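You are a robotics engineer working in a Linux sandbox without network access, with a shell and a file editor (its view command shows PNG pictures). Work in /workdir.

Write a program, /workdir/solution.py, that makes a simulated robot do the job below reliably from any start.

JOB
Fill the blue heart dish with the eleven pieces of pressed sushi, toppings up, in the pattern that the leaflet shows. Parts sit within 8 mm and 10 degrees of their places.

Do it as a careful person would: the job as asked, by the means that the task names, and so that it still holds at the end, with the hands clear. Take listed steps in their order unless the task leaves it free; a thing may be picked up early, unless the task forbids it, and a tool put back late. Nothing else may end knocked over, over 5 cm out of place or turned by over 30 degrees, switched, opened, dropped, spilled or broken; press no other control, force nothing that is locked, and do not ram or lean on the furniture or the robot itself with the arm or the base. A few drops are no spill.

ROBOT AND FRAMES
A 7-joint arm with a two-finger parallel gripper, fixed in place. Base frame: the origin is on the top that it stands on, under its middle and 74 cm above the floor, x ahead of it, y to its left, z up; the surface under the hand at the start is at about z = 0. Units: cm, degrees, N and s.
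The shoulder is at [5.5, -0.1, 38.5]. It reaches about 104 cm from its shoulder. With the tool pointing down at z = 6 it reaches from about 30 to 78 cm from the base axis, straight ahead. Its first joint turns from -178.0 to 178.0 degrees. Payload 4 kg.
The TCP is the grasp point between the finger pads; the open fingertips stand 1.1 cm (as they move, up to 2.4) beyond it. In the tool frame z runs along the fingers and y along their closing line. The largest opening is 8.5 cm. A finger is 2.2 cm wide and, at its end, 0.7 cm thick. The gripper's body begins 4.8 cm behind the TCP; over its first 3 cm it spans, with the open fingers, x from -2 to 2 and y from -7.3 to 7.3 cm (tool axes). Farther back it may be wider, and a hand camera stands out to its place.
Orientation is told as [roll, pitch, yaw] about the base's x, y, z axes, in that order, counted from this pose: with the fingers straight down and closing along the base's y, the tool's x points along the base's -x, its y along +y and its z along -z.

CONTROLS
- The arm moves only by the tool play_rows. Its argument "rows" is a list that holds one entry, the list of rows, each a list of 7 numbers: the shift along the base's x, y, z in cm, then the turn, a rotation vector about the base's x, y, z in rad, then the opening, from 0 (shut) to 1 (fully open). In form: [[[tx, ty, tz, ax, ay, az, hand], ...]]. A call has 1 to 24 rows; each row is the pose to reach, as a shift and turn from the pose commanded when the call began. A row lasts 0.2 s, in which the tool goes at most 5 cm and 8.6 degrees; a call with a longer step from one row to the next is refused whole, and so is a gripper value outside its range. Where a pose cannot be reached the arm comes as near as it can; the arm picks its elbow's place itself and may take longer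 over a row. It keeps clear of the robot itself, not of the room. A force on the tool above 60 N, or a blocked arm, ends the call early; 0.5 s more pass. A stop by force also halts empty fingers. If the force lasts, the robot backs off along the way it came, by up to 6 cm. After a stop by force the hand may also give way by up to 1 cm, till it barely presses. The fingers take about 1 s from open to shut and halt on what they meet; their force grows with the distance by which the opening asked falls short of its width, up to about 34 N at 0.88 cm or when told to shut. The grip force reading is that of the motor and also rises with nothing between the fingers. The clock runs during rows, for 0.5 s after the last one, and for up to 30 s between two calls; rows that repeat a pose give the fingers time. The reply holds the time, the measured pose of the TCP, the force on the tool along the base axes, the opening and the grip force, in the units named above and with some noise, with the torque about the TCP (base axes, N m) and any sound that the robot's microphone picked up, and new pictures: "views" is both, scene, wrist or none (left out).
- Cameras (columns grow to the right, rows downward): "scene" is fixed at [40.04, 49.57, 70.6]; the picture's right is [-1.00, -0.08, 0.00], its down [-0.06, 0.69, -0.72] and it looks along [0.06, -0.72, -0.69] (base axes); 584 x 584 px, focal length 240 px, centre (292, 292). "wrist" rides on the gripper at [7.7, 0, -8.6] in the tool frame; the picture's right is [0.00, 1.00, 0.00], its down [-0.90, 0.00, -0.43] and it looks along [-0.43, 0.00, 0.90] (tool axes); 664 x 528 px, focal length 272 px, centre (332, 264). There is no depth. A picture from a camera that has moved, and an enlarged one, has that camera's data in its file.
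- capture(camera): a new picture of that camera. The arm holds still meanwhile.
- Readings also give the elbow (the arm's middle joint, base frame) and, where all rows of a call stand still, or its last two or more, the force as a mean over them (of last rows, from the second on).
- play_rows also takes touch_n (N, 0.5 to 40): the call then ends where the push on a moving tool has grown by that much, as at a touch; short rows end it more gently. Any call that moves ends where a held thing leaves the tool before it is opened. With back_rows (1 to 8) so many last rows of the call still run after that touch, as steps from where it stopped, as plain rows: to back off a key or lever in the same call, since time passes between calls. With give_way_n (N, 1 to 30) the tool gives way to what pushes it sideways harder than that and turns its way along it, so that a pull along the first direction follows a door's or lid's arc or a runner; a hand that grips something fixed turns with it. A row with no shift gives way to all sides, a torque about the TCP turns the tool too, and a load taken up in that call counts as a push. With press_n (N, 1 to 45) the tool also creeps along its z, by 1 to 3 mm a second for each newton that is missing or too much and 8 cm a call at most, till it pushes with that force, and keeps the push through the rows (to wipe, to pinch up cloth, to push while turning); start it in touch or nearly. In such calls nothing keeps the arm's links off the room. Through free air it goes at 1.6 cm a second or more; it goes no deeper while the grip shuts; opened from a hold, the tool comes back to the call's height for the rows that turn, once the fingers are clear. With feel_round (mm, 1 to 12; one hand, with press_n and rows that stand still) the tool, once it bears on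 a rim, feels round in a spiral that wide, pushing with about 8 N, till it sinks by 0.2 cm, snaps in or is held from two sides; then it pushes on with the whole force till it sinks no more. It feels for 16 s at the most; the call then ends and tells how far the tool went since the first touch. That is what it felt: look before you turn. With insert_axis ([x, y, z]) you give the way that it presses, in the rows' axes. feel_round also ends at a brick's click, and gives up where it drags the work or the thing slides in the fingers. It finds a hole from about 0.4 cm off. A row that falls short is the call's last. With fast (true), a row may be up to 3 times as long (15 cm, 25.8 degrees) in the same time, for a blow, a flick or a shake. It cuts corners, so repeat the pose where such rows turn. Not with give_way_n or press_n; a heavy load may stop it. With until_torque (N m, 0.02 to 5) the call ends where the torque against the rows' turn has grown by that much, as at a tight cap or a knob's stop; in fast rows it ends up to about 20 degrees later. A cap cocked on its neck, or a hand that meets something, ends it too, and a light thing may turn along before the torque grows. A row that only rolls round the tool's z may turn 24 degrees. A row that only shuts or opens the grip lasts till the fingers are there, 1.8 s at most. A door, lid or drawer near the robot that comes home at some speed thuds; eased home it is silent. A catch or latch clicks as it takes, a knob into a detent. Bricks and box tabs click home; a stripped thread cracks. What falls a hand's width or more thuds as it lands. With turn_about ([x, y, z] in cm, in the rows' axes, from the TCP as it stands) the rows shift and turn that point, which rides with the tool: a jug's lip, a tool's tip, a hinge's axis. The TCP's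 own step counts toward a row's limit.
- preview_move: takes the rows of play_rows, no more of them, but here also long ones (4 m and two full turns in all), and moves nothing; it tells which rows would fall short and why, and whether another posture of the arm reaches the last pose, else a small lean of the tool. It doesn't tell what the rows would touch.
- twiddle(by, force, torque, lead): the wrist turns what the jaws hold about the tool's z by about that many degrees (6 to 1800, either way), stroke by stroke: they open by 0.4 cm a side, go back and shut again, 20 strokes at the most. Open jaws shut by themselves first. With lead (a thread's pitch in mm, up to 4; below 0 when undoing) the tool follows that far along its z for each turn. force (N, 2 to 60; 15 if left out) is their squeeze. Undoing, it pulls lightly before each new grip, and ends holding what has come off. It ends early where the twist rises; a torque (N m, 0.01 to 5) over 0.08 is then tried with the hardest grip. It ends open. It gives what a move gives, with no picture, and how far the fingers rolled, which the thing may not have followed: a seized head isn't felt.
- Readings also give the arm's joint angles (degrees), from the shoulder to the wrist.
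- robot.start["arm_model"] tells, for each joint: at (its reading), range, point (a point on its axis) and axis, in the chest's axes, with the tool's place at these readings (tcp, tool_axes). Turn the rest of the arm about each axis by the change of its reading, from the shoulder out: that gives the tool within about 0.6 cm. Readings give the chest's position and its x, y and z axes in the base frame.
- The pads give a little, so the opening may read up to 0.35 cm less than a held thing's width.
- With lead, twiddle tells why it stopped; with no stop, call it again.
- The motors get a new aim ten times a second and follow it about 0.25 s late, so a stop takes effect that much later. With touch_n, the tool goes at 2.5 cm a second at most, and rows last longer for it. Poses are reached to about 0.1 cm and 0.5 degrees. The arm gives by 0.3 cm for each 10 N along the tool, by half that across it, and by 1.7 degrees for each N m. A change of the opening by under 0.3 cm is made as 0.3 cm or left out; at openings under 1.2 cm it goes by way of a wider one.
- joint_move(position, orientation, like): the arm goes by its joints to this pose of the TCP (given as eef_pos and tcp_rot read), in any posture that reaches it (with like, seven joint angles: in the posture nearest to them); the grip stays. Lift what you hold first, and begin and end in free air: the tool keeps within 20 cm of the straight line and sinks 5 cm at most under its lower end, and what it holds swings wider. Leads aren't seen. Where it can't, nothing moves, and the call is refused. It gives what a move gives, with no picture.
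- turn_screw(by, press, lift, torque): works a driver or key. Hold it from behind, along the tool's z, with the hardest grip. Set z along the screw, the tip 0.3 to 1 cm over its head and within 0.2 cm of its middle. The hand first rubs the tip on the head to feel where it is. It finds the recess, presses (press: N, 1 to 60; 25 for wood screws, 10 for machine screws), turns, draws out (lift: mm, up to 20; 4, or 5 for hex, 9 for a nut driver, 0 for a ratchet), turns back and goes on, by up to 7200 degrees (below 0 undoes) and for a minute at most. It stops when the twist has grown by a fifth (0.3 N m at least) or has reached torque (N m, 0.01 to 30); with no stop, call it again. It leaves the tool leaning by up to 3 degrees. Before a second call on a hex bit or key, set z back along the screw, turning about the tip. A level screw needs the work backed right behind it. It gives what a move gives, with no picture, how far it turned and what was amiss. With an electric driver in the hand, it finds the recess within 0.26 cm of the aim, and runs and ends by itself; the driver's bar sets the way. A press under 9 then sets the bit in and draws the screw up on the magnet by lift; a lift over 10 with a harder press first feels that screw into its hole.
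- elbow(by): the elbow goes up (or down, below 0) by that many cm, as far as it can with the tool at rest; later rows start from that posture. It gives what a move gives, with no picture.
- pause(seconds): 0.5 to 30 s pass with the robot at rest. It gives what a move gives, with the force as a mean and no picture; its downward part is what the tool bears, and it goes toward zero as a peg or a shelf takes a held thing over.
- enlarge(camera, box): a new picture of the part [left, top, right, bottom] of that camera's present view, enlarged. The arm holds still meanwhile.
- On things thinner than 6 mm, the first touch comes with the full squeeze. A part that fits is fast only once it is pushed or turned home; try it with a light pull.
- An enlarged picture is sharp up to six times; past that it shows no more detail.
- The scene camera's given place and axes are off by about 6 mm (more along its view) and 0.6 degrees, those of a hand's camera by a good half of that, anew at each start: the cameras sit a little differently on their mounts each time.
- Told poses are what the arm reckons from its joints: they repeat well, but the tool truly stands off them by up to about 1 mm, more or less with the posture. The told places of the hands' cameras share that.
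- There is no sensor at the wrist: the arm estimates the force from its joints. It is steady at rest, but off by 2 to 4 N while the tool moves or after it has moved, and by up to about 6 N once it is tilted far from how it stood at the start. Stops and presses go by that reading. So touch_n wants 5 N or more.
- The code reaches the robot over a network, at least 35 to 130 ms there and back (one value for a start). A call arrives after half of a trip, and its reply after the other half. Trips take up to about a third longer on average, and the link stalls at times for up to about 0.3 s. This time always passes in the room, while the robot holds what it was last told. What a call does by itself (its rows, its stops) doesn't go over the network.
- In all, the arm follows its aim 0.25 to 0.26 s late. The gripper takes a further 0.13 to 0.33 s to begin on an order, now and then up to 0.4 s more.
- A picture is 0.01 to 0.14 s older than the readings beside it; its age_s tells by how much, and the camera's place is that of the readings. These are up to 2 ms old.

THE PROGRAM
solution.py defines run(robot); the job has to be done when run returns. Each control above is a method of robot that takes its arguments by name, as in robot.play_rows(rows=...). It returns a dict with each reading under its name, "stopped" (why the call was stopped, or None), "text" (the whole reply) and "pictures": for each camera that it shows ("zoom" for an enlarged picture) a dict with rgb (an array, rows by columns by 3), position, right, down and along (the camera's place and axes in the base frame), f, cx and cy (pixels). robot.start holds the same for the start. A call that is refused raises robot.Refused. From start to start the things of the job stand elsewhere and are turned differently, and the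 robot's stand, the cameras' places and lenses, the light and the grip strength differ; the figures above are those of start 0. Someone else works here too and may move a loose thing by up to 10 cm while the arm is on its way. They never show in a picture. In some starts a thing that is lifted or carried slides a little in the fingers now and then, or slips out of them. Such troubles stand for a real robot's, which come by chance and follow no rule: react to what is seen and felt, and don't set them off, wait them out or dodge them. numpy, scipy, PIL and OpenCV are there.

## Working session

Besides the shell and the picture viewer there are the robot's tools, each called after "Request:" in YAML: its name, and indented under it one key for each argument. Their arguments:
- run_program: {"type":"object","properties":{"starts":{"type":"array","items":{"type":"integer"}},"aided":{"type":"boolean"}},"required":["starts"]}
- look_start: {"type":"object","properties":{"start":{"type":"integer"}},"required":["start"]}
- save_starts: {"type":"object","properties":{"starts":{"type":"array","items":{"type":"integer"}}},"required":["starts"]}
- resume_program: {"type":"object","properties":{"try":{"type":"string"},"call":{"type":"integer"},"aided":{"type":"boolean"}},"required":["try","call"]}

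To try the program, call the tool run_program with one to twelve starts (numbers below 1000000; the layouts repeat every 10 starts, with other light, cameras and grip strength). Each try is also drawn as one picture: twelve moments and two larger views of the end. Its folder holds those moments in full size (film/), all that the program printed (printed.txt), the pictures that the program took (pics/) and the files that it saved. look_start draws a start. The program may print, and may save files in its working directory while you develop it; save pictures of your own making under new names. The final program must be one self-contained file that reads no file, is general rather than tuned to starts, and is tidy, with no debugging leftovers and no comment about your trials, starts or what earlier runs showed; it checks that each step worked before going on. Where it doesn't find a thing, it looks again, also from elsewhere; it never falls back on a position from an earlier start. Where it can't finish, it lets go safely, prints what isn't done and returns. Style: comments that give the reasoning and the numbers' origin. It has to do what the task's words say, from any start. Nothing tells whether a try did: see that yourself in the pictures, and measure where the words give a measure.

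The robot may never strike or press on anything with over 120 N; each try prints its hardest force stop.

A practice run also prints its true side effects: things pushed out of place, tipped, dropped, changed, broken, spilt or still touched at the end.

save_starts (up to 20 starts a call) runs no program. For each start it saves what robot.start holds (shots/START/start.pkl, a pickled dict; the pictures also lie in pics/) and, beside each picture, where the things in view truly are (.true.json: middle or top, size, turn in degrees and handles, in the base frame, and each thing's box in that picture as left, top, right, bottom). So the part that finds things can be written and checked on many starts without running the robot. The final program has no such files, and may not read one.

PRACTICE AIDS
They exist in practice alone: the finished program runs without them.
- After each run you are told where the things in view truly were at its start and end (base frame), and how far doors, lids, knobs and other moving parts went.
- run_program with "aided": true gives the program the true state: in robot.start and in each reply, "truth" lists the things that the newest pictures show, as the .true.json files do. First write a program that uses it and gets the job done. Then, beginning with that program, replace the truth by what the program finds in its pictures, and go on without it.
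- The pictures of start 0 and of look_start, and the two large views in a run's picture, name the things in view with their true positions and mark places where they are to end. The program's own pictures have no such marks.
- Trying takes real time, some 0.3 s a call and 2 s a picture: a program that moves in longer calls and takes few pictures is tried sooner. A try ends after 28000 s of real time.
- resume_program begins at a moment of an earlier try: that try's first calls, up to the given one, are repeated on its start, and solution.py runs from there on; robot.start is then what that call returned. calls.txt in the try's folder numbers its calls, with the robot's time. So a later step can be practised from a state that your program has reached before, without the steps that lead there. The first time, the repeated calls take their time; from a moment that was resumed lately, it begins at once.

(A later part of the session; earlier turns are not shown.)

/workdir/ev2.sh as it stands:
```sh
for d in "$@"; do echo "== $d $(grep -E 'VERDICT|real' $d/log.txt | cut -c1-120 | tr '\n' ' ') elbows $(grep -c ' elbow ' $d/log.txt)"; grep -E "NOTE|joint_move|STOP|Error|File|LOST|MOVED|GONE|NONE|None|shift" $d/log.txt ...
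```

Request:
run_program:
  starts: [130,131,132,133,134,135,136,137,138,139,144,147]
  aided: true

```text
start 130: the program ran to its end; ended at 320 s after 285 calls; force stops 0; side effects: none; picture: runs/036_start130/film.png
truly, at the start (base frame, cm): heart dish middle [31.1, -9.9, 1.1], turned -120.0 degrees; salmon sushi fan middle [51.5, -3.2, 1.6], turned -125.0 degrees; salmon sushi fan middle [7.8, -23.4, 1.6], turned -58.0 degrees; tuna sushi fan middle [10.5, -42.2, 1.6], turned -138.0 degrees; tuna sushi fan middle [47.8, 15.4, 1.6], turned -40.0 degrees; cucumber sushi bar middle [46.0, 3.5, 1.6], turned -131.0 degrees; cucumber sushi bar middle [1.1, -31.6, 1.6], turned -52.0 degrees; radish sushi square middle [58.8, 4.4, 1.6], turned -127.0 degrees; radish sushi square middle [18.2, -35.2, 1.6], turned -144.0 degrees; egg sushi square middle [40.1, 8.4, 1.6], turned -145.0 degrees; egg sushi square middle [12.5, -29.7, 1.6], turned -126.0 degrees; nori sushi square middle [53.5, 10.2, 1.6], turned -132.0 degrees; brown sushi tray middle [9.0, -32.6, 0.7], turned -138.0 degrees
truly, at the end (base frame, cm): heart dish middle [31.1, -9.9, 1.1], turned -120.0 degrees; salmon sushi fan middle [30.1, -17.4, 2.0], turned -165.0 degrees; salmon sushi fan middle [37.0, -5.1, 2.0], turned 17.0 degrees; tuna sushi fan middle [35.0, -16.1, 2.0], turned -74.0 degrees; tuna sushi fan middle [38.4, -10.0, 2.0], turned -74.0 degrees; cucumber sushi bar middle [31.2, -5.8, 2.0], turned -165.0 degrees; cucumber sushi bar middle [27.8, -12.1, 2.0], turned -75.0 degrees; radish sushi square middle [26.5, -7.3, 2.0], turned -75.0 degrees; radish sushi square middle [34.8, -11.7, 2.0], turned -75.0 degrees; egg sushi square middle [33.6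, -8.6, 2.0], turned -165.0 degrees; egg sushi square middle [31.3, -12.7, 2.0], turned -74.0 degrees; nori sushi square middle [30.5, -9.5, 2.0], turned -167.0 degrees; sushi heart leaflet middle [47.1, -32.4, 13.3], turned -136.0 degrees; steel sushi tray middle [49.4, 6.4, 0.7], turned -135.0 degrees; brown sushi tray middle [9.0, -32.6, 0.7], turned -138.0 degrees
All eleven pieces are in place.

start 131: the program ran to its end; ended at 303 s after 285 calls; force stops 0; side effects: none; picture: runs/036_start131/film.png
truly, at the start (base frame, cm): heart dish middle [34.6, 1.5, 1.1], turned -138.0 degrees; salmon sushi fan middle [57.3, 5.2, 1.6], turned -126.0 degrees; salmon sushi fan middle [13.6, -16.1, 1.6], turned -49.0 degrees; tuna sushi fan middle [19.0, -34.3, 1.6], turned -129.0 degrees; tuna sushi fan middle [53.8, 23.8, 1.6], turned -41.0 degrees; cucumber sushi bar middle [51.9, 11.9, 1.6], turned -132.0 degrees; cucumber sushi bar middle [8.1, -25.2, 1.6], turned -43.0 degrees; radish sushi square middle [64.6, 12.7, 1.6], turned -128.0 degrees; radish sushi square middle [25.6, -26.3, 1.6], turned -135.0 degrees; egg sushi square middle [46.0, 16.9, 1.6], turned -146.0 degrees; egg sushi square middle [19.2, -21.7, 1.6], turned -117.0 degrees; nori sushi square middle [59.4, 18.5, 1.6], turned -133.0 degrees; brown sushi tray middle [16.1, -25.0, 0.7], turned -129.0 degrees; sushi heart leaflet middle [57.8, -20.6, 13.3], turned -135.0 degrees
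truly, at the end (base frame, cm): heart dish middle [34.6, 1.5, 1.1], turned -138.0 degrees; salmon sushi fan middle [31.4, -5.4, 2.0], turned 178.0 degrees; salmon sushi fan middle [41.8, 4.1, 2.0], turned -3.0 degrees; tuna sushi fan middle [41.5, -0.8, 2.0], turned -93.0 degrees; tuna sushi fan middle [36.5, -5.6, 2.0], turned -92.0 degrees; cucumber sushi bar middle [36.1, 5.4, 2.0], turned 177.0 degrees; cucumber sushi bar middle [30.7, 0.4, 2.0], turned 87.0 degrees; radish sushi square middle [37.4, -1.4, 2.0], turned 177.0 degrees; radish sushi square middle [31.1, 5.4, 2.0], turned -94.0 degrees; egg sushi square middle [37.4, 1.9, 2.0], turned 178.0 degrees; egg sushi square middle [34.0, -1.2, 2.0], turned -93.0 degrees; nori sushi square middle [34.2, 2.1, 2.0], turned 176.0 degrees; steel sushi tray middle [55.3, 14.8, 0.7], turned -136.0 degrees; brown sushi tray middle [16.1, -25.0, 0.7], turned -129.0 degrees; sushi heart leaflet middle [57.8, -20.6, 13.3], turned -135.0 degrees
All eleven pieces are in place.

start 132: the program ran to its end; ended at 343 s after 287 calls; force stops 0; side effects: none; picture: runs/036_start132/film.png
truly, at the start (base frame, cm): heart dish middle [33.8, -6.7, 1.1], turned -128.0 degrees; salmon sushi fan middle [58.1, 4.0, 1.6], turned -123.0 degrees; salmon sushi fan middle [16.6, -15.1, 1.6], turned -57.0 degrees; tuna sushi fan middle [19.4, -34.0, 1.6], turned -137.0 degrees; tuna sushi fan middle [53.7, 22.4, 1.6], turned -38.0 degrees; cucumber sushi bar middle [52.4, 10.4, 1.6], turned -129.0 degrees; cucumber sushi bar middle [9.9, -23.4, 1.6], turned -51.0 degrees; radish sushi square middle [65.1, 11.9, 1.6], turned -125.0 degrees; radish sushi square middle [27.0, -26.9, 1.6], turned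 -143.0 degrees; egg sushi square middle [46.3, 15.1, 1.6], turned -143.0 degrees; egg sushi square middle [21.3, -21.5, 1.6], turned -125.0 degrees; nori sushi square middle [59.5, 17.4, 1.6], turned -130.0 degrees; brown sushi tray middle [17.8, -24.3, 0.7], turned -137.0 degrees; sushi heart leaflet middle [57.6, -21.4, 13.3], turned -134.0 degrees
truly, at the end (base frame, cm): heart dish middle [33.8, -6.7, 1.1], turned -128.0 degrees; salmon sushi fan middle [31.8, -14.1, 2.0], turned -173.0 degrees; salmon sushi fan middle [40.3, -2.8, 2.0], turned 7.0 degrees; tuna sushi fan middle [36.7, -13.4, 2.0], turned -83.0 degrees; tuna sushi fan middle [40.9, -7.8, 2.0], turned -83.0 degrees; cucumber sushi bar middle [34.5, -2.8, 2.0], turned -173.0 degrees; cucumber sushi bar middle [30.2, -8.3, 2.0], turned -83.0 degrees; radish sushi square middle [29.7, -3.3, 2.0], turned -173.0 degrees; radish sushi square middle [37.1, -9.2, 2.0], turned -82.0 degrees; egg sushi square middle [33.7, -9.5, 2.0], turned -174.0 degrees; egg sushi square middle [36.6, -5.9, 2.0], turned -83.0 degrees; nori sushi square middle [33.3, -6.3, 2.0], turned -173.0 degrees; brown sushi tray middle [17.8, -24.3, 0.7], turned -137.0 degrees; sushi heart leaflet middle [57.6, -21.4, 13.3], turned -134.0 degrees; steel sushi tray middle [55.7, 13.5, 0.7], turned -133.0 degrees
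All eleven pieces are in place.

start 133: the program ran to its end; ended at 949 s after 626 calls; force stops 0; side effects: none; picture: runs/036_start133/film.png
truly, at the start (base frame, cm): heart dish middle [34.4, -5.0, 1.1], turned -141.0 degrees; salmon sushi fan middle [55.7, 4.5, 1.6], turned -130.0 degrees; salmon sushi fan middle [14.3, -16.1, 1.6], turned -54.0 degrees; tuna sushi fan middle [18.2, -34.7, 1.6], turned -134.0 degrees; tuna sushi fan middle [53.7, 23.3, 1.6], turned -45.0 degrees; cucumber sushi bar middle [50.8, 11.6, 1.6], turned -136.0 degrees; cucumber sushi bar middle [8.1, -24.7, 1.6], turned -48.0 degrees; radish sushi square middle [63.6, 11.5, 1.6], turned -132.0 degrees; radish sushi square middle [25.4, -27.3, 1.6], turned -140.0 degrees; egg sushi square middle [45.4, 17.0, 1.6], turned -150.0 degrees; egg sushi square middle [19.4, -22.1, 1.6], turned -122.0 degrees; nori sushi square middle [58.8, 17.7, 1.6], turned -137.0 degrees; sushi heart leaflet middle [58.6, -20.4, 13.3], turned -136.0 degrees; brown sushi tray middle [16.1, -25.2, 0.7], turned -134.0 degrees
truly, at the end (base frame, cm): heart dish middle [34.4, -5.0, 1.1], turned -141.0 degrees; salmon sushi fan middle [30.7, -11.8, 2.0], turned 175.0 degrees; salmon sushi fan middle [41.7, -2.7, 2.0], turned -6.0 degrees; tuna sushi fan middle [35.6, -12.2, 2.0], turned -98.0 degrees; tuna sushi fan middle [41.2, -7.7, 2.0], turned -96.0 degrees; cucumber sushi bar middle [30.4, -6.1, 2.0], turned 83.0 degrees; cucumber sushi bar middle [36.0, -1.3, 2.0], turned -6.0 degrees; radish sushi square middle [37.0, -8.1, 2.0], turned 173.0 degrees; radish sushi square middle [31.1, -0.8, 2.0], turned -96.0 degrees; egg sushi square middle [37.4, -4.8,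 2.0], turned 175.0 degrees; egg sushi square middle [33.4, -7.7, 2.0], turned -96.0 degrees; nori sushi square middle [34.0, -4.5, 2.0], turned 175.0 degrees; sushi heart leaflet middle [58.6, -20.4, 13.3], turned -136.0 degrees; brown sushi tray middle [16.1, -25.2, 0.7], turned -134.0 degrees; steel sushi tray middle [54.5, 14.3, 0.7], turned -140.0 degrees
All eleven pieces are in place.

start 134: the program ran to its end; ended at 325 s after 290 calls; force stops 0; side effects: none; picture: runs/036_start134/film.png
truly, at the start (base frame, cm): heart dish middle [37.5, -6.1, 1.1], turned -112.0 degrees; salmon sushi fan middle [56.5, 4.5, 1.6], turned -127.0 degrees; salmon sushi fan middle [16.7, -14.5, 1.6], turned -52.0 degrees; tuna sushi fan middle [21.1, -33.0, 1.6], turned -132.0 degrees; tuna sushi fan middle [53.6, 23.1, 1.6], turned -42.0 degrees; cucumber sushi bar middle [51.3, 11.3, 1.6], turned -133.0 degrees; cucumber sushi bar middle [10.8, -23.3, 1.6], turned -46.0 degrees; radish sushi square middle [64.1, 11.7, 1.6], turned -129.0 degrees; radish sushi square middle [28.2, -25.3, 1.6], turned -138.0 degrees; egg sushi square middle [45.6, 16.5, 1.6], turned -147.0 degrees; egg sushi square middle [22.0, -20.4, 1.6], turned -120.0 degrees; nori sushi square middle [59.0, 17.7, 1.6], turned -134.0 degrees; steel sushi tray middle [54.8, 14.1, 0.7], turned -137.0 degrees; napkin middle [68.4, 31.4, 2.3], its own corners [[67.9, 29.7, 0.1], [76.0, 26.1, 0.2], [65.6, 36.9, 5.3], [64.8, 41.1, 0.1]], 15% lying open
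truly, at the end (base frame, cm): heart dish middle [37.5, -6.1, 1.1], turned -112.0 degrees; salmon sushi fan middle [37.6, -13.8, 2.0], turned -156.0 degrees; salmon sushi fan middle [42.7, -0.6, 2.0], turned 24.0 degrees; tuna sushi fan middle [44.7, -5.2, 2.0], turned -66.0 degrees; tuna sushi fan middle [42.2, -11.8, 2.0], turned -66.0 degrees; cucumber sushi bar middle [37.1, -2.0, 2.0], turned -157.0 degrees; cucumber sushi bar middle [34.6, -8.9, 2.0], turned -67.0 degrees; radish sushi square middle [41.3, -7.6, 2.0], turned -158.0 degrees; radish sushi square middle [32.6, -4.2, 2.0], turned -65.0 degrees; egg sushi square middle [38.2, -9.0, 2.0], turned -156.0 degrees; egg sushi square middle [39.8, -4.6, 2.0], turned -67.0 degrees; nori sushi square middle [36.9, -5.8, 2.0], turned -157.0 degrees; sushi heart leaflet middle [55.1, -22.5, 13.3], turned -135.0 degrees; brown sushi tray middle [18.7, -23.5, 0.7], turned -132.0 degrees; steel sushi tray middle [54.8, 14.1, 0.7], turned -137.0 degrees
All eleven pieces are in place.

start 135: the program ran to its end; ended at 335 s after 300 calls; force stops 0; side effects: none; picture: runs/036_start135/film.png
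truly, at the start (base frame, cm): heart dish middle [35.1, -8.5, 1.1], turned -131.0 degrees; salmon sushi fan middle [56.3, 4.2, 1.6], turned -128.0 degrees; salmon sushi fan middle [16.2, -15.7, 1.6], turned -56.0 degrees; tuna sushi fan middle [19.6, -34.4, 1.6], turned -136.0 degrees; tuna sushi fan middle [53.6, 22.9, 1.6], turned -43.0 degrees; cucumber sushi bar middle [51.2, 11.1, 1.6], turned -134.0 degrees; cucumber sushi bar middle [9.8, -24.2, 1.6], turned -50.0 degrees; radish sushi square middle [64.0, 11.4, 1.6], turned -130.0 degrees; radish sushi square middle [27.0, -27.1, 1.6], turned -142.0 degrees; egg sushi square middle [45.6, 16.3, 1.6], turned -148.0 degrees; egg sushi square middle [21.1, -21.9, 1.6], turned -124.0 degrees; nori sushi square middle [59.0, 17.4, 1.6], turned -135.0 degrees; brown sushi tray middle [17.7, -24.8, 0.7], turned -136.0 degrees
truly, at the end (base frame, cm): heart dish middle [35.1, -8.5, 1.1], turned -131.0 degrees; salmon sushi fan middle [32.7, -15.9, 2.0], turned -175.0 degrees; salmon sushi fan middle [41.8, -5.0, 2.0], turned 4.0 degrees; tuna sushi fan middle [37.7, -15.3, 2.0], turned -86.0 degrees; tuna sushi fan middle [42.4, -9.8, 2.0], turned -84.0 degrees; cucumber sushi bar middle [36.1, -4.6, 2.0], turned -177.0 degrees; cucumber sushi bar middle [31.4, -10.2, 2.0], turned -85.0 degrees; radish sushi square middle [30.9, -5.1, 2.0], turned -176.0 degrees; radish sushi square middle [38.3, -11.2, 2.0], turned -86.0 degrees; egg sushi square middle [34.9, -11.4, 2.0], turned -176.0 degrees; egg sushi square middle [37.9, -7.9, 2.0], turned -86.0 degrees; nori sushi square middle [34.6, -8.1, 2.0], turned -175.0 degrees; brown sushi tray middle [17.7, -24.8, 0.7], turned -136.0 degrees; sushi heart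 leaflet middle [55.1, -22.5, 13.3], turned -135.0 degrees; steel sushi tray middle [54.8, 13.9, 0.7], turned -138.0 degrees
All eleven pieces are in place.

start 136: the program ran to its end; ended at 3830 s after 2091 calls; force stops 0; side effects: none; picture: runs/036_start136/film.png
truly, at the start (base frame, cm): heart dish middle [32.7, -5.2, 1.1], turned -131.0 degrees; salmon sushi fan middle [57.1, 4.4, 1.6], turned -127.0 degrees; salmon sushi fan middle [15.0, -16.1, 1.6], turned -56.0 degrees; tuna sushi fan middle [18.1, -34.8, 1.6], turned -136.0 degrees; tuna sushi fan middle [54.1, 23.0, 1.6], turned -42.0 degrees; cucumber sushi bar middle [51.9, 11.2, 1.6], turned -133.0 degrees; cucumber sushi bar middle [8.4, -24.4, 1.6], turned -50.0 degrees; radish sushi square middle [64.6, 11.7, 1.6], turned -129.0 degrees; radish sushi square middle [25.6, -27.7, 1.6], turned -142.0 degrees; egg sushi square middle [46.1, 16.3, 1.6], turned -147.0 degrees; egg sushi square middle [19.8, -22.3, 1.6], turned -124.0 degrees; nori sushi square middle [59.5, 17.6, 1.6], turned -134.0 degrees; steel sushi tray middle [55.4, 14.0, 0.7], turned -137.0 degrees; napkin middle [68.4, 31.4, 2.3], its own corners [[67.9, 29.7, 0.1], [76.0, 26.1, 0.2], [65.6, 36.9, 5.3], [64.8, 41.1, 0.1]], 15% lying open; sushi heart leaflet middle [56.7, -21.2, 13.3], turned -136.0 degrees
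truly, at the end (base frame, cm): heart dish middle [32.7, -5.2, 1.1], turned -131.0 degrees; salmon sushi fan middle [30.3, -12.3, 2.0], turned -176.0 degrees; salmon sushi fan middle [39.3, -1.7, 2.0], turned 6.0 degrees; tuna sushi fan middle [18.3, -28.1, 1.6], turned -117.0 degrees; tuna sushi fan middle [35.2, -11.9, 2.0], turned -84.0 degrees; cucumber sushi bar middle [51.9, 11.2, 1.6], turned -133.0 degrees; cucumber sushi bar middle [8.4, -24.4, 1.6], turned -50.0 degrees; radish sushi square middle [64.6, 11.7, 1.6], turned -129.0 degrees; radish sushi square middle [26.0, -27.8, 1.6], turned -140.0 degrees; egg sushi square middle [46.1, 16.3, 1.6], turned -147.0 degrees; egg sushi square middle [19.3, -21.8, 1.6], turned -131.0 degrees; nori sushi square middle [59.5, 17.6, 1.6], turned -134.0 degrees; brown sushi tray middle [16.3, -25.2, 0.7], turned -136.0 degrees; sushi heart leaflet middle [56.7, -21.2, 13.3], turned -136.0 degrees; steel sushi tray middle [55.4, 14.0, 0.7], turned -137.0 degrees
Not in place: tuna, cucumber, cucumber, radish, nori, egg, egg, radish

start 137: the program ran to its end; ended at 316 s after 275 calls; force stops 0; side effects: none; picture: runs/036_start137/film.png
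truly, at the start (base frame, cm): heart dish middle [35.9, -4.5, 1.1], turned -135.0 degrees; salmon sushi fan middle [56.0, 5.1, 1.6], turned -131.0 degrees; salmon sushi fan middle [13.0, -16.6, 1.6], turned -48.0 degrees; tuna sushi fan middle [18.8, -34.7, 1.6], turned -128.0 degrees; tuna sushi fan middle [54.2, 23.9, 1.6], turned -46.0 degrees; cucumber sushi bar middle [51.2, 12.2, 1.6], turned -137.0 degrees; cucumber sushi bar middle [7.8, -25.9, 1.6], turned -42.0 degrees; radish sushi square middle [64.0, 11.9, 1.6], turned -133.0 degrees; radish sushi square middle [25.2, -26.6, 1.6], turned -134.0 degrees; egg sushi square middle [45.8, 17.7, 1.6], turned -151.0 degrees; egg sushi square middle [18.7, -22.1, 1.6], turned -116.0 degrees; nori sushi square middle [59.2, 18.1, 1.6], turned -138.0 degrees; sushi heart leaflet middle [55.5, -23.1, 13.3], turned -134.0 degrees; brown sushi tray middle [15.7, -25.5, 0.7], turned -128.0 degrees
truly, at the end (base frame, cm): heart dish middle [35.9, -4.5, 1.1], turned -135.0 degrees; salmon sushi fan middle [32.9, -11.5, 2.0], turned -180.0 degrees; salmon sushi fan middle [42.9, -1.5, 2.0], turned 0.0 degrees; tuna sushi fan middle [37.9, -11.6, 2.0], turned -90.0 degrees; tuna sushi fan middle [43.0, -6.5, 2.0], turned -90.0 degrees; cucumber sushi bar middle [37.1, -0.6, 2.0], turned -180.0 degrees; cucumber sushi bar middle [32.1, -5.7, 2.0], turned -90.0 degrees; radish sushi square middle [38.8, -7.4, 2.0], turned 180.0 degrees; radish sushi square middle [32.1, -0.8, 2.0], turned -90.0 degrees; egg sushi square middle [38.7, -3.9, 2.0], turned 180.0 degrees; egg sushi square middle [35.3, -7.3, 2.0], turned -90.0 degrees; nori sushi square middle [35.5, -3.9, 2.0], turned 180.0 degrees; sushi heart leaflet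 middle [55.5, -23.1, 13.3], turned -134.0 degrees; brown sushi tray middle [15.7, -25.5, 0.7], turned -128.0 degrees; steel sushi tray middle [54.9, 14.8, 0.7], turned -141.0 degrees
All eleven pieces are in place.

start 138: the program ran to its end; ended at 333 s after 286 calls; force stops 0; side effects: none; picture: runs/036_start138/film.png
truly, at the start (base frame, cm): heart dish middle [35.8, -5.2, 1.1], turned -163.0 degrees; salmon sushi fan middle [55.9, 4.1, 1.6], turned -127.0 degrees; salmon sushi fan middle [15.7, -16.3, 1.6], turned -57.0 degrees; tuna sushi fan middle [18.7, -35.1, 1.6], turned -137.0 degrees; tuna sushi fan middle [52.8, 22.7, 1.6], turned -42.0 degrees; cucumber sushi bar middle [50.6, 10.9, 1.6], turned -133.0 degrees; cucumber sushi bar middle [9.1, -24.7, 1.6], turned -51.0 degrees; radish sushi square middle [63.4, 11.4, 1.6], turned -129.0 degrees; radish sushi square middle [26.3, -28.0, 1.6], turned -143.0 degrees; egg sushi square middle [44.9, 16.0, 1.6], turned -147.0 degrees; egg sushi square middle [20.5, -22.6, 1.6], turned -125.0 degrees; nori sushi square middle [58.3, 17.3, 1.6], turned -134.0 degrees; sushi heart leaflet middle [59.0, -21.7, 13.3], turned -135.0 degrees; steel sushi tray middle [54.1, 13.7, 0.7], turned -137.0 degrees
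truly, at the end (base frame, cm): heart dish middle [35.8, -5.2, 1.1], turned -163.0 degrees; salmon sushi fan middle [29.9, -10.1, 2.0], turned 154.0 degrees; salmon sushi fan middle [43.5, -5.8, 2.0], turned -27.0 degrees; tuna sushi fan middle [41.2, -10.2, 2.0], turned -117.0 degrees; tuna sushi fan middle [34.4, -12.3, 2.0], turned -114.0 degrees; cucumber sushi bar middle [31.9, -4.5, 2.0], turned -118.0 degrees; cucumber sushi bar middle [38.7, -2.4, 2.0], turned -28.0 degrees; radish sushi square middle [37.2, -9.1, 2.0], turned 152.0 degrees; radish sushi square middle [34.3, 0.0, 2.0], turned -118.0 degrees; egg sushi square middle [34.2, -7.5, 2.0], turned 154.0 degrees; egg sushi square middle [38.6, -6.1, 2.0], turned -118.0 degrees; nori sushi square middle [35.8, -4.6, 2.0], turned 152.0 degrees; brown sushi tray middle [17.0, -25.5, 0.7], turned -137.0 degrees; sushi heart leaflet middle [59.0, -21.7, 13.3], turned -135.0 degrees; steel sushi tray middle [54.1, 13.7, 0.7], turned -137.0 degrees
All eleven pieces are in place.

start 139: the program ran to its end; ended at 317 s after 286 calls; force stops 0; side effects: none; picture: runs/036_start139/film.png
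truly, at the start (base frame, cm): heart dish middle [37.2, -5.1, 1.1], turned -130.0 degrees; salmon sushi fan middle [56.3, 4.3, 1.6], turned -130.0 degrees; salmon sushi fan middle [14.8, -15.5, 1.6], turned -56.0 degrees; tuna sushi fan middle [18.0, -34.2, 1.6], turned -136.0 degrees; tuna sushi fan middle [54.2, 23.1, 1.6], turned -45.0 degrees; cucumber sushi bar middle [51.4, 11.3, 1.6], turned -136.0 degrees; cucumber sushi bar middle [8.3, -23.9, 1.6], turned -50.0 degrees; radish sushi square middle [64.2, 11.3, 1.6], turned -132.0 degrees; radish sushi square middle [25.5, -27.1, 1.6], turned -142.0 degrees; egg sushi square middle [45.9, 16.8, 1.6], turned -150.0 degrees; egg sushi square middle [19.7, -21.7, 1.6], turned -124.0 degrees; nori sushi square middle [59.4, 17.4, 1.6], turned -137.0 degrees; sushi heart leaflet middle [55.6, -23.5, 13.3], turned -136.0 degrees; steel sushi tray middle [55.0, 14.0, 0.7], turned -140.0 degrees
truly, at the end (base frame, cm): heart dish middle [37.2, -5.1, 1.1], turned -130.0 degrees; salmon sushi fan middle [34.9, -12.5, 2.0], turned -174.0 degrees; salmon sushi fan middle [43.8, -1.5, 2.0], turned 5.0 degrees; tuna sushi fan middle [40.0, -11.9, 2.0], turned -84.0 degrees; tuna sushi fan middle [44.5, -6.5, 2.0], turned -85.0 degrees; cucumber sushi bar middle [38.1, -1.1, 2.0], turned -175.0 degrees; cucumber sushi bar middle [33.6, -6.7, 2.0], turned -85.0 degrees; radish sushi square middle [33.1, -1.6, 2.0], turned -175.0 degrees; radish sushi square middle [40.5, -7.7, 2.0], turned -85.0 degrees; egg sushi square middle [37.2, -8.2, 2.0], turned -176.0 degrees; egg sushi square middle [40.1, -4.4, 2.0], turned -86.0 degrees; nori sushi square middle [36.9, -4.7, 2.0], turned -176.0 degrees; sushi heart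 leaflet middle [55.6, -23.5, 13.3], turned -136.0 degrees; brown sushi tray middle [16.2, -24.6, 0.7], turned -136.0 degrees; steel sushi tray middle [55.0, 14.0, 0.7], turned -140.0 degrees
All eleven pieces are in place.

start 144: the program ran to its end; ended at 325 s after 286 calls; force stops 0; side effects: none; picture: runs/036_start144/film.png
truly, at the start (base frame, cm): heart dish middle [37.5, -6.1, 1.1], turned -112.0 degrees; salmon sushi fan middle [56.5, 4.5, 1.6], turned -127.0 degrees; salmon sushi fan middle [16.7, -14.4, 1.6], turned -52.0 degrees; tuna sushi fan middle [21.1, -33.0, 1.6], turned -132.0 degrees; tuna sushi fan middle [53.6, 23.1, 1.6], turned -42.0 degrees; cucumber sushi bar middle [51.3, 11.3, 1.6], turned -133.0 degrees; cucumber sushi bar middle [10.8, -23.3, 1.6], turned -46.0 degrees; radish sushi square middle [64.1, 11.8, 1.6], turned -129.0 degrees; radish sushi square middle [28.2, -25.3, 1.6], turned -138.0 degrees; egg sushi square middle [45.6, 16.5, 1.6], turned -147.0 degrees; egg sushi square middle [22.0, -20.3, 1.6], turned -120.0 degrees; nori sushi square middle [59.0, 17.7, 1.6], turned -134.0 degrees; sushi heart leaflet middle [55.1, -22.5, 13.3], turned -135.0 degrees; brown sushi tray middle [18.7, -23.5, 0.7], turned -132.0 degrees
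truly, at the end (base frame, cm): heart dish middle [37.5, -6.1, 1.1], turned -112.0 degrees; salmon sushi fan middle [37.8, -13.8, 2.0], turned -156.0 degrees; salmon sushi fan middle [42.7, -0.8, 2.0], turned 23.0 degrees; tuna sushi fan middle [42.1, -11.8, 2.0], turned -66.0 degrees; tuna sushi fan middle [44.8, -5.2, 2.0], turned -64.0 degrees; cucumber sushi bar middle [34.5, -8.8, 2.0], turned 112.0 degrees; cucumber sushi bar middle [37.1, -2.2, 2.0], turned 23.0 degrees; radish sushi square middle [32.6, -4.1, 2.0], turned -159.0 degrees; radish sushi square middle [41.2, -7.6, 2.0], turned -66.0 degrees; egg sushi square middle [38.2, -9.0, 2.0], turned -157.0 degrees; egg sushi square middle [39.7, -4.6, 2.0], turned -67.0 degrees; nori sushi square middle [36.9, -5.9, 2.0], turned -157.0 degrees; sushi heart leaflet middle [55.1, -22.5, 13.3], turned -135.0 degrees; brown sushi tray middle [18.7, -23.5, 0.7], turned -132.0 degrees; steel sushi tray middle [54.8, 14.1, 0.7], turned -137.0 degrees
All eleven pieces are in place.

start 147: the program ran to its end; ended at 356 s after 287 calls; force stops 0; side effects: none; picture: runs/036_start147/film.png
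truly, at the start (base frame, cm): heart dish middle [35.9, -4.5, 1.1], turned -135.0 degrees; salmon sushi fan middle [56.0, 5.1, 1.6], turned -131.0 degrees; salmon sushi fan middle [13.0, -16.6, 1.6], turned -48.0 degrees; tuna sushi fan middle [18.8, -34.7, 1.6], turned -128.0 degrees; tuna sushi fan middle [54.2, 23.9, 1.6], turned -46.0 degrees; cucumber sushi bar middle [51.2, 12.2, 1.6], turned -137.0 degrees; cucumber sushi bar middle [7.8, -25.9, 1.6], turned -42.0 degrees; radish sushi square middle [64.0, 11.9, 1.6], turned -133.0 degrees; radish sushi square middle [25.2, -26.6, 1.6], turned -134.0 degrees; egg sushi square middle [45.8, 17.7, 1.6], turned -151.0 degrees; egg sushi square middle [18.7, -22.1, 1.6], turned -116.0 degrees; nori sushi square middle [59.2, 18.1, 1.6], turned -138.0 degrees; sushi heart leaflet middle [55.8, -22.7, 13.3], turned -140.0 degrees
truly, at the end (base frame, cm): heart dish middle [35.9, -4.5, 1.1], turned -135.0 degrees; salmon sushi fan middle [33.1, -11.6, 2.0], turned -179.0 degrees; salmon sushi fan middle [42.9, -1.5, 2.0], turned 0.0 degrees; tuna sushi fan middle [42.9, -6.6, 2.0], turned -90.0 degrees; tuna sushi fan middle [38.0, -11.4, 2.0], turned -89.0 degrees; cucumber sushi bar middle [37.2, -0.7, 2.0], turned 180.0 degrees; cucumber sushi bar middle [32.1, -5.7, 2.0], turned -90.0 degrees; radish sushi square middle [32.1, -0.7, 2.0], turned 178.0 degrees; radish sushi square middle [38.6, -7.4, 2.0], turned -90.0 degrees; egg sushi square middle [38.8, -4.0, 2.0], turned -179.0 degrees; egg sushi square middle [35.4, -7.2, 2.0], turned -91.0 degrees; nori sushi square middle [35.4, -4.0, 2.0], turned 179.0 degrees; sushi heart leaflet middle [55.8, -22.7, 13.3], turned -140.0 degrees; brown sushi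 tray middle [15.7, -25.5, 0.7], turned -128.0 degrees; steel sushi tray middle [54.9, 14.8, 0.7], turned -141.0 degrees
All eleven pieces are in place.
```

```bash
cd /workdir; N=14 bash ev2.sh runs/036_* | cut -c1-170
```

```text
== runs/036_start130 320.4 #285 VERDICT ok 0.7/0 1.8/2 2.1/1 1.1/1 1.0/0 1.5/0 0.8/0 0.6/-2 0.8/1 1.5/0 3.1/0 320.4 #285 real 648 s [ 96.  62.  63. 144.  66.  62. 124.]  
 73.2 #38 STOP  1: the held thing left the tool; the commanded pose is [51.27, -2.19, 3.62] 4.45 0.6
 93.9 #59 STOP  1: the held thing left the tool; the commanded pose is [6.92, -23.28, 3.52] 4.41 0.0
122.0 #86 STOP  1: the held thing left the tool; the commanded pose is [10.46, -41.17, 3.92] 4.49 0.2
143.8 #110 STOP  1: the held thing left the tool; the commanded pose is [46.96, 15.41, 3.92] 4.49 0.6
== runs/036_start131 302.6 #285 VERDICT ok 1.7/1 1.4/0 3.1/1 1.0/0 1.4/0 2.3/0 1.1/-1 1.1/-1 0.9/0 0.8/1 1.5/0 302.6 #285 real 606 s [ 87.  65.  64. 144.  62.  60. 126.] 
 49.9 #26 spot salmon 2 NONE []
 60.8 #40 STOP  1: the held thing left the tool; the commanded pose is [60.06, 7.11, 3.67] 4.4 0.5
 83.1 #64 STOP  1: the held thing left the tool; the commanded pose is [12.71, -16.46, 3.88] 4.4 1.0
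== runs/036_start132 343.0 #287 VERDICT ok 1.9/0 1.5/0 1.2/0 0.1/0 0.2/0 0.1/0 1.6/0 0.4/0 0.7/-1 0.6/0 1.6/1 343.0 #287 real 631 s [ 93.  69.  60. 144. 161.  75. 118.]  
198.8 #146 joint_move [ -18. 26. -15. 135. -161. -20. 89.] -> [ -6. 25. 1. 135. -2. 20. -69.]
== runs/036_start133 948.4 #626 VERDICT ok 2.3/1 1.6/0 1.2/-2 1.3/0 3.5/-1 0.8/0 0.8/0 0.4/1 2.3/0 1.5/1 0.9/-1 948.4 #626 real 1523 s [ 98.  65.  79. 144. 149.  75. 150.
138.2 #86 STOP  1: the held thing left the tool; the commanded pose is [18.33, -33.96, 3.67] 4.44 0.0
203.3 #145 in_hand LOST [ 0.04 0.01 -0.09 -0.21 0.05] q [0.91 0.92 0.85] 
203.3 #145 set_down [ 8.18 -24.94 3.53 -48.03 0. 0. ]
214.6 #151 fill failure 1 last q0.92
232.7 #165 locate [ 8.79 -25.49 2.7 ] merit 0.89 tilt 6 cucumb [8.2, -24.9, 1.6] err [-0.06 -0.22 -0.31] tilt 0
256.5 #175 spot cucumber 2 NONE []
278.2 #193 in_hand LOST [ 0.21 -0.03 -0.6 -0.34 0.47] q [0.89 0.77 0.66] 
278.2 #193 set_down [57.29 5.76 3.44 38.73 0. 0. ]
289.4 #199 fill failure 2 last q0.91
308.4 #213 locate [49.54 2.67 2.7 ] merit 0.87 tilt 16 cucumb [50.1, 2.8, 2.4] err [ 0.16 -0.08 -0.14] tilt 16
332.9 #220 relay pick True [ 50.52 3.01 3.77 2.45 10. -10.61] gap 3.00 -> 3.00 0.3 N
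336.2 #222 set_down [55.74 4.45 3.63 5.11 0. 0. ]
363.7 #242 locate [54.08 4.01 2.7 ] merit 0.89 tilt 9 cucumb [55.5, 4.4, 1.6] err [ 0.2 -0.24 -0.2 ] tilt 0
386.4 #249 relay pick True [55.73 4.29 3.06 4.79 0. 0. ] gap 3.00 -> 3.04 0.2 N
== runs/036_start134 324.9 #290 VERDICT ok 2.1/1 1.0/1 2.1/1 0.6/1 2.8/0 1.6/0 1.2/2 0.5/0 1.2/1 1.2/0 1.0/-1 324.9 #290 real 653 s [ 86.  63.  74. 144. 101.  61.  93.]  
298.2 #263 spot radish 2 NONE []
== runs/036_start135 334.5 #300 VERDICT ok 3.0/1 0.9/0 1.6/0 3.2/2 2.7/1 1.1/-1 2.0/0 0.5/1 1.0/0 0.8/0 2.1/0 334.5 #300 real 638 s [ 92.  63.  55. 143.  69.  76. 120.]  
== runs/036_start136 3830.1 #2091 VERDICT FAIL 0.4/0 1.4/2 0.8/2 BAD3(tilt0 z3.1) 69.2/2 BAD4(tilt0 z2.7) 272.1/36 BAD5(tilt0 z2.7) 221.9/43  3830.1 #2091 real 4733 s [16
 81.7 #45 dish_under_hand MOVED [0.03 0.03 0.06] q0.39
 83.2 #46 set_down [56.75 5.21 3.27 8.12 0. 0. ]
 93.0 #52 fill failure 1 last q0.91
111.0 #66 locate [54.52 3.21 2.7 ] merit 0.87 tilt 6 salmon [57.1, 4.4, 1.6] err [-0.05 -0.23 -0.17] tilt 0
178.9 #124 STOP  1: the held thing left the tool; the commanded pose is [53.08, 22.85, 3.49] 4.4 0.0
212.3 #155 in_hand LOST [ 0.01 0.05 -0.54 0.18 -0.13] q [0.25 0.28 0.27] 
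213.9 #157 fill failure 1 last q0.92
229.7 #171 locate [ 22.36 -24.98 2.7 ] merit 0.61 tilt 123 tuna s [21.0, -25.1, 2.9] err [ 0.03 -0.22 -0.21] tilt 125
257.9 #182 relay pick True [ 21.52 -25.68 2.96 -37.21 -5. -1.73] gap 4.55 -> 4.56 0.8 N
265.9 #185 set_down [ 18.43 -34.18 3.26 78.98 20. 0. ]
285.3 #193 joint_move [ -0. 27. 27. 134. 149. -24. -39.] -> [-24. 26. -3. 134. 3. 21. 106.]
304.0 #206 locate [ 21.58 -27.06 2.7 ] merit 0.66 tilt 141 tuna s [21.7, -26.2, 2.6] err [-0.03 -0.15 -0.09] tilt 146
325.6 #213 relay pick True [ 21.68 -26.9 3.93 -164.99 5. -20.6 ] gap 6.20 -> 6.24 0.8 N
334.9 #216 set_down [ 55.97 4.21 5.21 4.83 -40. 0. ]
Not in place: tuna, cucumber, cucumber, radish, nori, egg, egg, radish
== runs/036_start137 315.8 #275 VERDICT ok 1.1/0 1.1/0 1.8/0 1.8/0 0.4/0 1.2/0 0.8/0 1.4/0 1.2/0 1.2/0 1.1/0 315.8 #275 real 603 s [ 87.  64.  61. 143.  71.  58. 117.]  e
== runs/036_start138 333.0 #286 VERDICT ok 1.8/2 2.2/1 1.3/4 2.2/1 0.4/0 0.9/0 1.1/0 2.0/0 1.5/2 0.8/0 2.5/0 333.0 #286 real 612 s [ 92.  62.  58. 144.  50.  60.  90.]  e
158.6 #121 spot cucumber 2 NONE []
== runs/036_start139 316.8 #286 VERDICT ok 2.5/1 0.9/0 2.5/1 2.4/0 1.2/0 1.5/0 0.6/0 2.2/-1 3.4/-1 1.4/-1 2.5/0 316.8 #286 real 618 s [ 86.  63.  52. 143.  44.  58.  93.]
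 75.7 #38 STOP  1: the held thing left the tool; the commanded pose is [56.21, 5.02, 3.21] 4.36 1.2
 76.2 #39 STOP  1: the held thing left the tool; the commanded pose is [56.2, 5.02, 3.2] 4.36 0.2
== runs/036_start144 324.6 #286 VERDICT ok 3.5/1 1.0/0 1.3/1 1.6/3 1.5/-1 0.4/0 0.6/-2 0.6/0 1.2/0 2.1/0 0.1/1 324.6 #286 real 643 s [ 84.  64.  61. 143. 102.  74. 118.] 
102.7 #64 STOP  1: the held thing left the tool; the commanded pose is [15.89, -14.87, 3.83] 4.44 1.6
123.8 #85 STOP  1: the held thing left the tool; the commanded pose is [21.25, -32.03, 3.64] 4.8 0.1
== runs/036_start147 356.1 #287 VERDICT ok 2.2/1 1.1/0 1.3/1 1.5/0 0.4/0 1.3/0 0.3/-2 0.3/-1 1.2/-1 0.8/1 1.4/0 356.1 #287 real 660 s [ 91.  68.  49. 143. 168.  60.  96.]
 86.3 #52 STOP  1: the held thing left the tool; the commanded pose is [11.97, -16.98, 3.4] 4.44 0.1
194.8 #142 joint_move [ -10. 27. -10. 131. -168. -23. 83.] -> [ -1. 27. 2. 131. -3. 22. -82.]
334.4 #266 STOP  1: the held thing left the tool; the commanded pose is [25.12, -26.63, 4.01] 3.04 0.0
```

```bash
cd /workdir && awk '$1>95 && $1<420' runs/036_start136/log.txt | grep -v elbow | cut -c1-170 | head -60
```

```text
111.0 #66 NOTE locate [54.52  3.21  2.7 ] merit 0.87 tilt 6 salmon [57.1, 4.4, 1.6] err [-0.05 -0.23 -0.17] tilt 0
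111.0 #66 hunt NOTE salmon [  57.06    4.32    2.59 -127.54    0.      0.  ] tilt 0 ['0.81']
125.2 #73 spot salmon d [0.03 0.08 0.14] q0.75 err [-0.01  0.    0.03  0.15] tilt 0
126.5 #75 spot salmon d [-0.18 -0.05 -0.07] q0.86 err [-0.19 -0.05 -0.03 -0.23] tilt 0
126.5 #75 close_in 0 [  56.91    4.35    2.67 -127.23] [  0.  135.    0.    1.6   0. ]
132.3 #80 pick True [56.79  5.21  3.26  7.77  0.    0.  ] gap 4.40 -> 4.48 1.0 N
136.7 #83 in_hand  [ 0.08 -0.17 -0.18 -0.67 -0.58] q [0.83 0.83 0.69] err [-0.12  0.1   0.07 -0.11] tilt 1
136.7 #84 dish_under_hand  [0.04 0.13 0.18] q0.64
139.7 #87 in_hand  [-0.    0.04  0.07  0.11 -0.36] q [0.82 0.85 0.82] err [-0.17  0.13  0.17 -0.14] tilt 1
139.7 #88 dish_under_hand  [-0.04 -0.03  0.01] q0.48
144.2 #93 inspect q 89 72 NEW 0 [-0.01  0.17  0.93] err [-0.09 -0.02 -0.    0.52] tilt 0
144.2 #93 fill  last q0.78
147.6 #96 spot salmon d [ 0.   -0.07  0.13] q0.76 err [-0.11  0.03  0.13 -0.56] tilt 0
149.2 #98 spot salmon d [-0.   -0.08  0.09] q0.70 err [-0.11 -0.05  0.22 -1.78] tilt 0
149.2 #98 close_in 1 [ 14.89 -16.15   2.92 302.22] [  9.69 -45.    16.     1.47   0.  ]
155.1 #103 pick True [  13.96  -16.34    3.56 -102.78   16.      0.  ] gap 4.40 -> 4.48 0.6 N
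159.9 #106 in_hand  [-0.06 -0.16  0.2   1.31 -0.91] q [0.75 0.78 0.76] err [-0.01 -0.04  0.22 -1.1 ] tilt 1
159.9 #107 dish_under_hand  [-0.09  0.01 -0.31] q0.77
163.6 #110 in_hand  [ 0.08  0.07 -0.    0.67  3.07] q [0.73 0.78 0.76] err [-0.02 -0.1  -0.05 -0.05] tilt 5
163.6 #111 dish_under_hand  [-0.11  0.07 -0.19] q0.65
168.1 #116 inspect q 89 74 75 NEW 1 [-0.1  -0.22  2.45] err [-0.08  0.08 -0.    0.02] tilt 0
168.1 #116 fill  last q0.81
174.3 #121 spot tuna d [ 0.02 -0.09  0.06] q0.94 err [-0.07 -0.14 -0.08 -0.35] tilt 0
174.3 #121 close_in 2 [ 54.03  22.86   2.62 317.65] [  0.69 135.     0.     1.35   0.  ]
178.9 #124   STOP stopped in row 1: the held thing left the tool; the commanded pose is  [53.08, 22.85, 3.49] 4.4 0.0
181.8 #127 pick True [53.16 22.82  3.46 92.65  0.    0.  ] gap 4.40 -> 4.40 0.6 N
186.6 #130 in_hand  [-0.07  0.01  0.3   0.41 -0.37] q [0.89 0.91 0.88] err [-0.13  0.01  0.1  -0.03] tilt 0
186.6 #131 dish_under_hand  [-0.06  0.   -0.  ] q0.79
189.2 #134 in_hand  [ 0.07 -0.01 -0.07 -0.19 -0.  ] q [0.89 0.9  0.84] err [-0.18  0.   -0.04 -0.63] tilt 0
189.2 #135 dish_under_hand  [-0.06  0.04  0.09] q0.80
194.2 #140 inspect q 91 81 82 92 NEW 2 [-0.1   0.02  2.18] err [-0.08 -0.04 -0.   -0.26] tilt 0
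194.2 #140 fill  last q0.88
197.6 #143 spot tuna d [0.01 0.02 0.11] q0.79 err [-0.14  0.07  0.11 -0.24] tilt 0
199.0 #145 spot tuna d [ 0.05 -0.08 -0.04] q0.92 err [-0.09 -0.02  0.07 -0.74] tilt 0
199.0 #145 close_in 3 [ 18.01 -34.82   2.77 223.26] [  0.5  135.     0.     1.35   0.  ]
205.6 #150 pick True [ 18.04 -33.95   3.61  -1.74   0.     0.  ] gap 4.40 -> 4.45 0.1 N
212.3 #155 in_hand LOST [ 0.01  0.05 -0.54  0.18 -0.13] q [0.25 0.28 0.27] 
213.9 #157 fill NOTE failure 1 last q0.92
229.7 #171 NOTE locate [ 22.36 -24.98   2.7 ] merit 0.61 tilt 123 tuna s [21.0, -25.1, 2.9] err [ 0.03 -0.22 -0.21] tilt 125
229.7 #171 hunt NOTE tuna [  20.26  -24.75    2.05 -123.97  -72.87 -100.1 ] tilt 123 ['0.27']
257.9 #182 NOTE relay pick True [ 21.52 -25.68   2.96 -37.21  -5.    -1.73] gap 4.55 -> 4.56 0.8 N
265.9 #185 NOTE set_down [ 18.43 -34.18   3.26  78.98  20.     0.  ]
274.8 #191 relay NOTE done
285.3 #193   joint_move [ -0.  27.  27. 134. 149. -24. -39.] -> [-24.  26.  -3. 134.   3.  21. 106.]
304.0 #206 NOTE locate [ 21.58 -27.06   2.7 ] merit 0.66 tilt 141 tuna s [21.7, -26.2, 2.6] err [-0.03 -0.15 -0.09] tilt 146
304.0 #206 hunt NOTE tuna [  20.97  -26.18    1.61  -92.87  -32.67 -137.81] tilt 141 ['0.19']
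325.6 #213 NOTE relay pick True [  21.68  -26.9     3.93 -164.99    5.    -20.6 ] gap 6.20 -> 6.24 0.8 N
334.9 #216 NOTE set_down [ 55.97   4.21   5.21   4.83 -40.     0.  ]
343.0 #221 relay NOTE done
364.7 #237 NOTE locate [ 22.93 -24.21   2.7 ] merit 0.68 tilt 140 tuna s [21.5, -26.3, 2.6] err [-0.04 -0.12 -0.04] tilt 145
364.7 #237 hunt NOTE tuna [  20.76  -26.19    1.68 -106.09  -45.28 -132.6 ] tilt 140 ['0.21']
384.9 #244 NOTE relay pick True [  21.19  -27.38    4.32 -163.99   15.    -25.54] gap 6.20 -> 6.24 0.4 N
394.0 #247 NOTE set_down [ 55.76   4.19   5.67   4.83 -35.     0.  ]
401.6 #252 relay NOTE done
```

```bash
cd /workdir && awk '$1>400' runs/036_start136/log.txt | grep -E "locate|pick|STOP|close_in|in_hand|set_down" | sed -E 's/NOTE //; s/  +/ /g; s/locate \[[^]]*\]//; s/set_down/sd/; s/relay //' | cut -c1-110 | head -54; echo; awk '$1>3500' runs/036_start136/log.txt | grep -E "locate|pick|STOP|close_in|in_hand|set_down|hunt" | sed -E 's/NOTE //; s/  +/ /g' | cut -c1-130 | head
```

```text
422.3 #268  merit 0.69 tilt 145 tuna s [21.3, -26.5, 2.5] err [ 0.03 -0.11 -0.07] tilt 149
473.0 #301 pick None [ 21.32 -27.29 4.06 -167.87 5. -22.31] gap 7.30 -> 7.31 0.0 N
494.7 #316  merit 0.63 tilt 161 tuna s [21.1, -26.3, 1.6] err [-0.06 -0.25 -0.11] tilt 180
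547.1 #349 pick None [ 20.99 -26.32 4.26 -75.62 -5. 18. ] gap 5.50 -> 5.52 0.0 N
571.8 #365  merit 0.63 tilt 162 tuna s [21.1, -26.3, 1.6] err [-0.03 -0.24 -0.12] tilt 180
593.9 #372 pick True [ 22.26 -27.77 3.78 -28.62 10. 12.61] gap 4.60 -> 4.68 1.4 N
594.5 #373 STOP stopped in row 1: the held thing left the tool; the commanded pose is [22.32, -27.82, 4.42] 4.
604.0 #376 sd [ 53.1 21.83 6.04 25.27 -45. 0. ]
642.2 #400  merit 0.64 tilt 161 tuna s [21.0, -26.4, 1.6] err [-0.06 -0.17 -0.11] tilt 180
698.7 #434 pick None [ 20.92 -26.57 4.26 -75.58 0. 18.55] gap 5.50 -> 5.52 0.0 N
729.7 #450  merit 0.64 tilt 162 tuna s [21.0, -26.4, 1.6] err [-0.02 -0.16 -0.13] tilt 180
779.2 #483 pick None [ 20.96 -26.33 4.24 103.48 5. -17.26] gap 5.50 -> 5.52 0.0 N
801.3 #498  merit 0.64 tilt 164 tuna s [21.0, -26.4, 1.6] err [-0.06 -0.12 -0.13] tilt 180
826.6 #505 pick True [ 21.96 -27.7 3.71 -29.75 5. 13.07] gap 4.60 -> 4.68 1.1 N
827.5 #506 STOP stopped in row 2: the held thing left the tool; the commanded pose is [21.98, -27.65, 5.3] 4.6
836.5 #509 sd [ 53.22 21.89 5.92 25.27 -45. 0. ]
873.5 #533  merit 0.65 tilt 158 tuna s [20.9, -26.4, 1.6] err [-0.04 -0.25 -0.08] tilt 180
924.5 #566 pick None [ 20.73 -26.69 4.29 -70.49 0. 20.92] gap 5.50 -> 5.52 0.2 N
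949.0 #582  merit 0.66 tilt 163 tuna s [20.9, -26.4, 1.6] err [ 0.01 -0.16 -0.14] tilt 180
968.7 #589 pick True [ 22.47 -28.04 3.86 -29.41 20. 12.2 ] gap 4.60 -> 4.65 1.4 N
969.6 #590 STOP stopped in row 2: the held thing left the tool; the commanded pose is [22.51, -28.06, 5.34] 4.
977.7 #593 sd [ 55.66 3.83 6.38 4.83 -40. 0. ]
1008.5 #614  merit 0.64 tilt 166 tuna s [20.8, -26.5, 1.6] err [-0.07 -0.1 -0.1 ] tilt 180
1031.5 #621 pick True [ 21.91 -27.85 3.66 -31.15 10. 12. ] gap 4.60 -> 4.68 1.3 N
1032.3 #622 STOP stopped in row 2: the held thing left the tool; the commanded pose is [21.85, -27.8, 5.16] 4.
1041.1 #625 sd [ 53.2 21.88 5.96 25.27 -45. 0. ]
1075.3 #648  merit 0.66 tilt 163 tuna s [20.9, -26.7, 1.6] err [-0.11 -0.13 -0.14] tilt 180
1098.8 #655 pick True [ 22.2 -28.1 3.68 -26.71 15. 12.78] gap 4.60 -> 4.68 1.3 N
1099.7 #656 STOP stopped in row 2: the held thing left the tool; the commanded pose is [22.18, -28.07, 5.13] 4
1108.9 #659 sd [ 53.06 21.81 6.06 25.27 -45. 0. ]
1146.5 #683  merit 0.68 tilt 159 tuna s [20.8, -26.7, 1.6] err [-0.12 -0.22 -0.09] tilt 180
1202.8 #715 pick True [ 20.6 -26.72 4.04 -70.39 -5. 20.09] gap 4.10 -> 4.12 0.3 N
1215.6 #720 sd [ 55.05 3.43 5.26 34.83 -55. 0. ]
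1260.1 #746  merit 0.67 tilt 164 tuna s [20.8, -26.7, 1.6] err [-0.1 -0.15 -0.13] tilt 180
1280.9 #753 pick True [ 21.74 -28. 3.72 -28.65 5. 12.67] gap 4.60 -> 4.73 2.1 N
1281.8 #754 STOP stopped in row 2: the held thing left the tool; the commanded pose is [21.74, -28.0, 5.23] 4.
1290.8 #757 sd [ 53.21 21.88 5.94 25.27 -45. 0. ]
1328.1 #781  merit 0.68 tilt 162 tuna s [20.7, -26.8, 1.6] err [-0.05 -0.22 -0.12] tilt 180
1385.1 #815 pick None [ 20.6 -26.79 4.24 -72.17 -5. 17.58] gap 5.50 -> 5.52 0.0 N
1410.2 #831  merit 0.68 tilt 163 tuna s [20.7, -26.8, 1.6] err [-0.02 -0.19 -0.14] tilt 180
1432.8 #838 pick True [ 22.09 -28.24 3.69 -26.08 15. 12.61] gap 4.60 -> 4.68 1.7 N
1433.7 #839 STOP stopped in row 2: the held thing left the tool; the commanded pose is [22.17, -28.25, 5.18] 4
1443.0 #842 sd [ 53.06 21.81 6.06 25.27 -45. 0. ]
1477.7 #865  merit 0.67 tilt 164 tuna s [20.6, -26.9, 1.6] err [-0.06 -0.15 -0.16] tilt 180
1503.0 #873 pick True [ 22.64 -28.64 3.87 -25.63 30. 12.4 ] gap 4.60 -> 4.65 1.1 N
1511.5 #876 sd [ 55.36 3.8 6.56 4.83 -40. 0. ]
1540.6 #897  merit 0.70 tilt 167 tuna s [20.4, -26.9, 1.6] err [-0.06 -0.15 -0.15] tilt 180
1561.2 #904 pick True [ 21.73 -28.44 3.78 -30.46 15. 11.88] gap 4.60 -> 4.65 1.3 N
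1562.1 #905 STOP stopped in row 2: the held thing left the tool; the commanded pose is [21.72, -28.47, 5.26] 4
1571.2 #908 sd [ 52.99 21.78 6.19 25.27 -45. 0. ]
1604.9 #932  merit 0.68 tilt 164 tuna s [20.3, -27.0, 1.6] err [-0.12 -0.12 -0.17] tilt 180
1627.4 #940 pick True [ 21.71 -28.64 3.79 -30.86 20. 12.38] gap 4.60 -> 4.65 1.0 N
1628.3 #941 STOP stopped in row 2: the held thing left the tool; the commanded pose is [21.63, -28.61, 5.32] 4
1641.5 #945 sd [ 55.69 3.83 6.36 4.83 -40. 0. ]

3509.6 #1919 relay pick True [ 19.08 -27.98 3.49 -79.19 0. 12.84] gap 4.40 -> 4.48 1.1 N
3510.4 #1920 STOP stopped in row 2: the held thing left the tool; the commanded pose is [19.11, -27.95, 4.97] 4.45 0.0
3521.9 #1924 set_down [ 55.38 3.66 4.92 34.83 -55. 0. ]
3558.4 #1948 locate [ 20.59 -28.09 2.7 ] merit 0.72 tilt 166 tuna s [18.7, -28.1, 1.6] err [-0.08 0.06 -0.13] tilt 180
3558.4 #1948 hunt tuna [ 18.85 -27.9 0.35 7.32 -88.49 140.84] tilt 166 ['0.22']
3602.8 #1975 relay pick True [ 19.21 -29.27 3.89 -78.57 30. 12.82] gap 4.15 -> 4.17 0.9 N
3611.6 #1978 set_down [ 55.11 4.48 6.07 4.83 -40. 0. ]
3644.1 #2001 locate [ 19.32 -29.96 2.7 ] merit 0.72 tilt 166 tuna s [18.6, -28.0, 1.6] err [-0.1 0. -0.13] tilt 180
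3644.1 #2001 hunt tuna [ 18.71 -27.85 0.35 10.88 -93.94 138.04] tilt 166 ['0.22']
3665.7 #2008 relay pick True [ 18.97 -28.28 3.71 -77.93 10. 12.1 ] gap 4.40 -> 4.48 1.1 N
```

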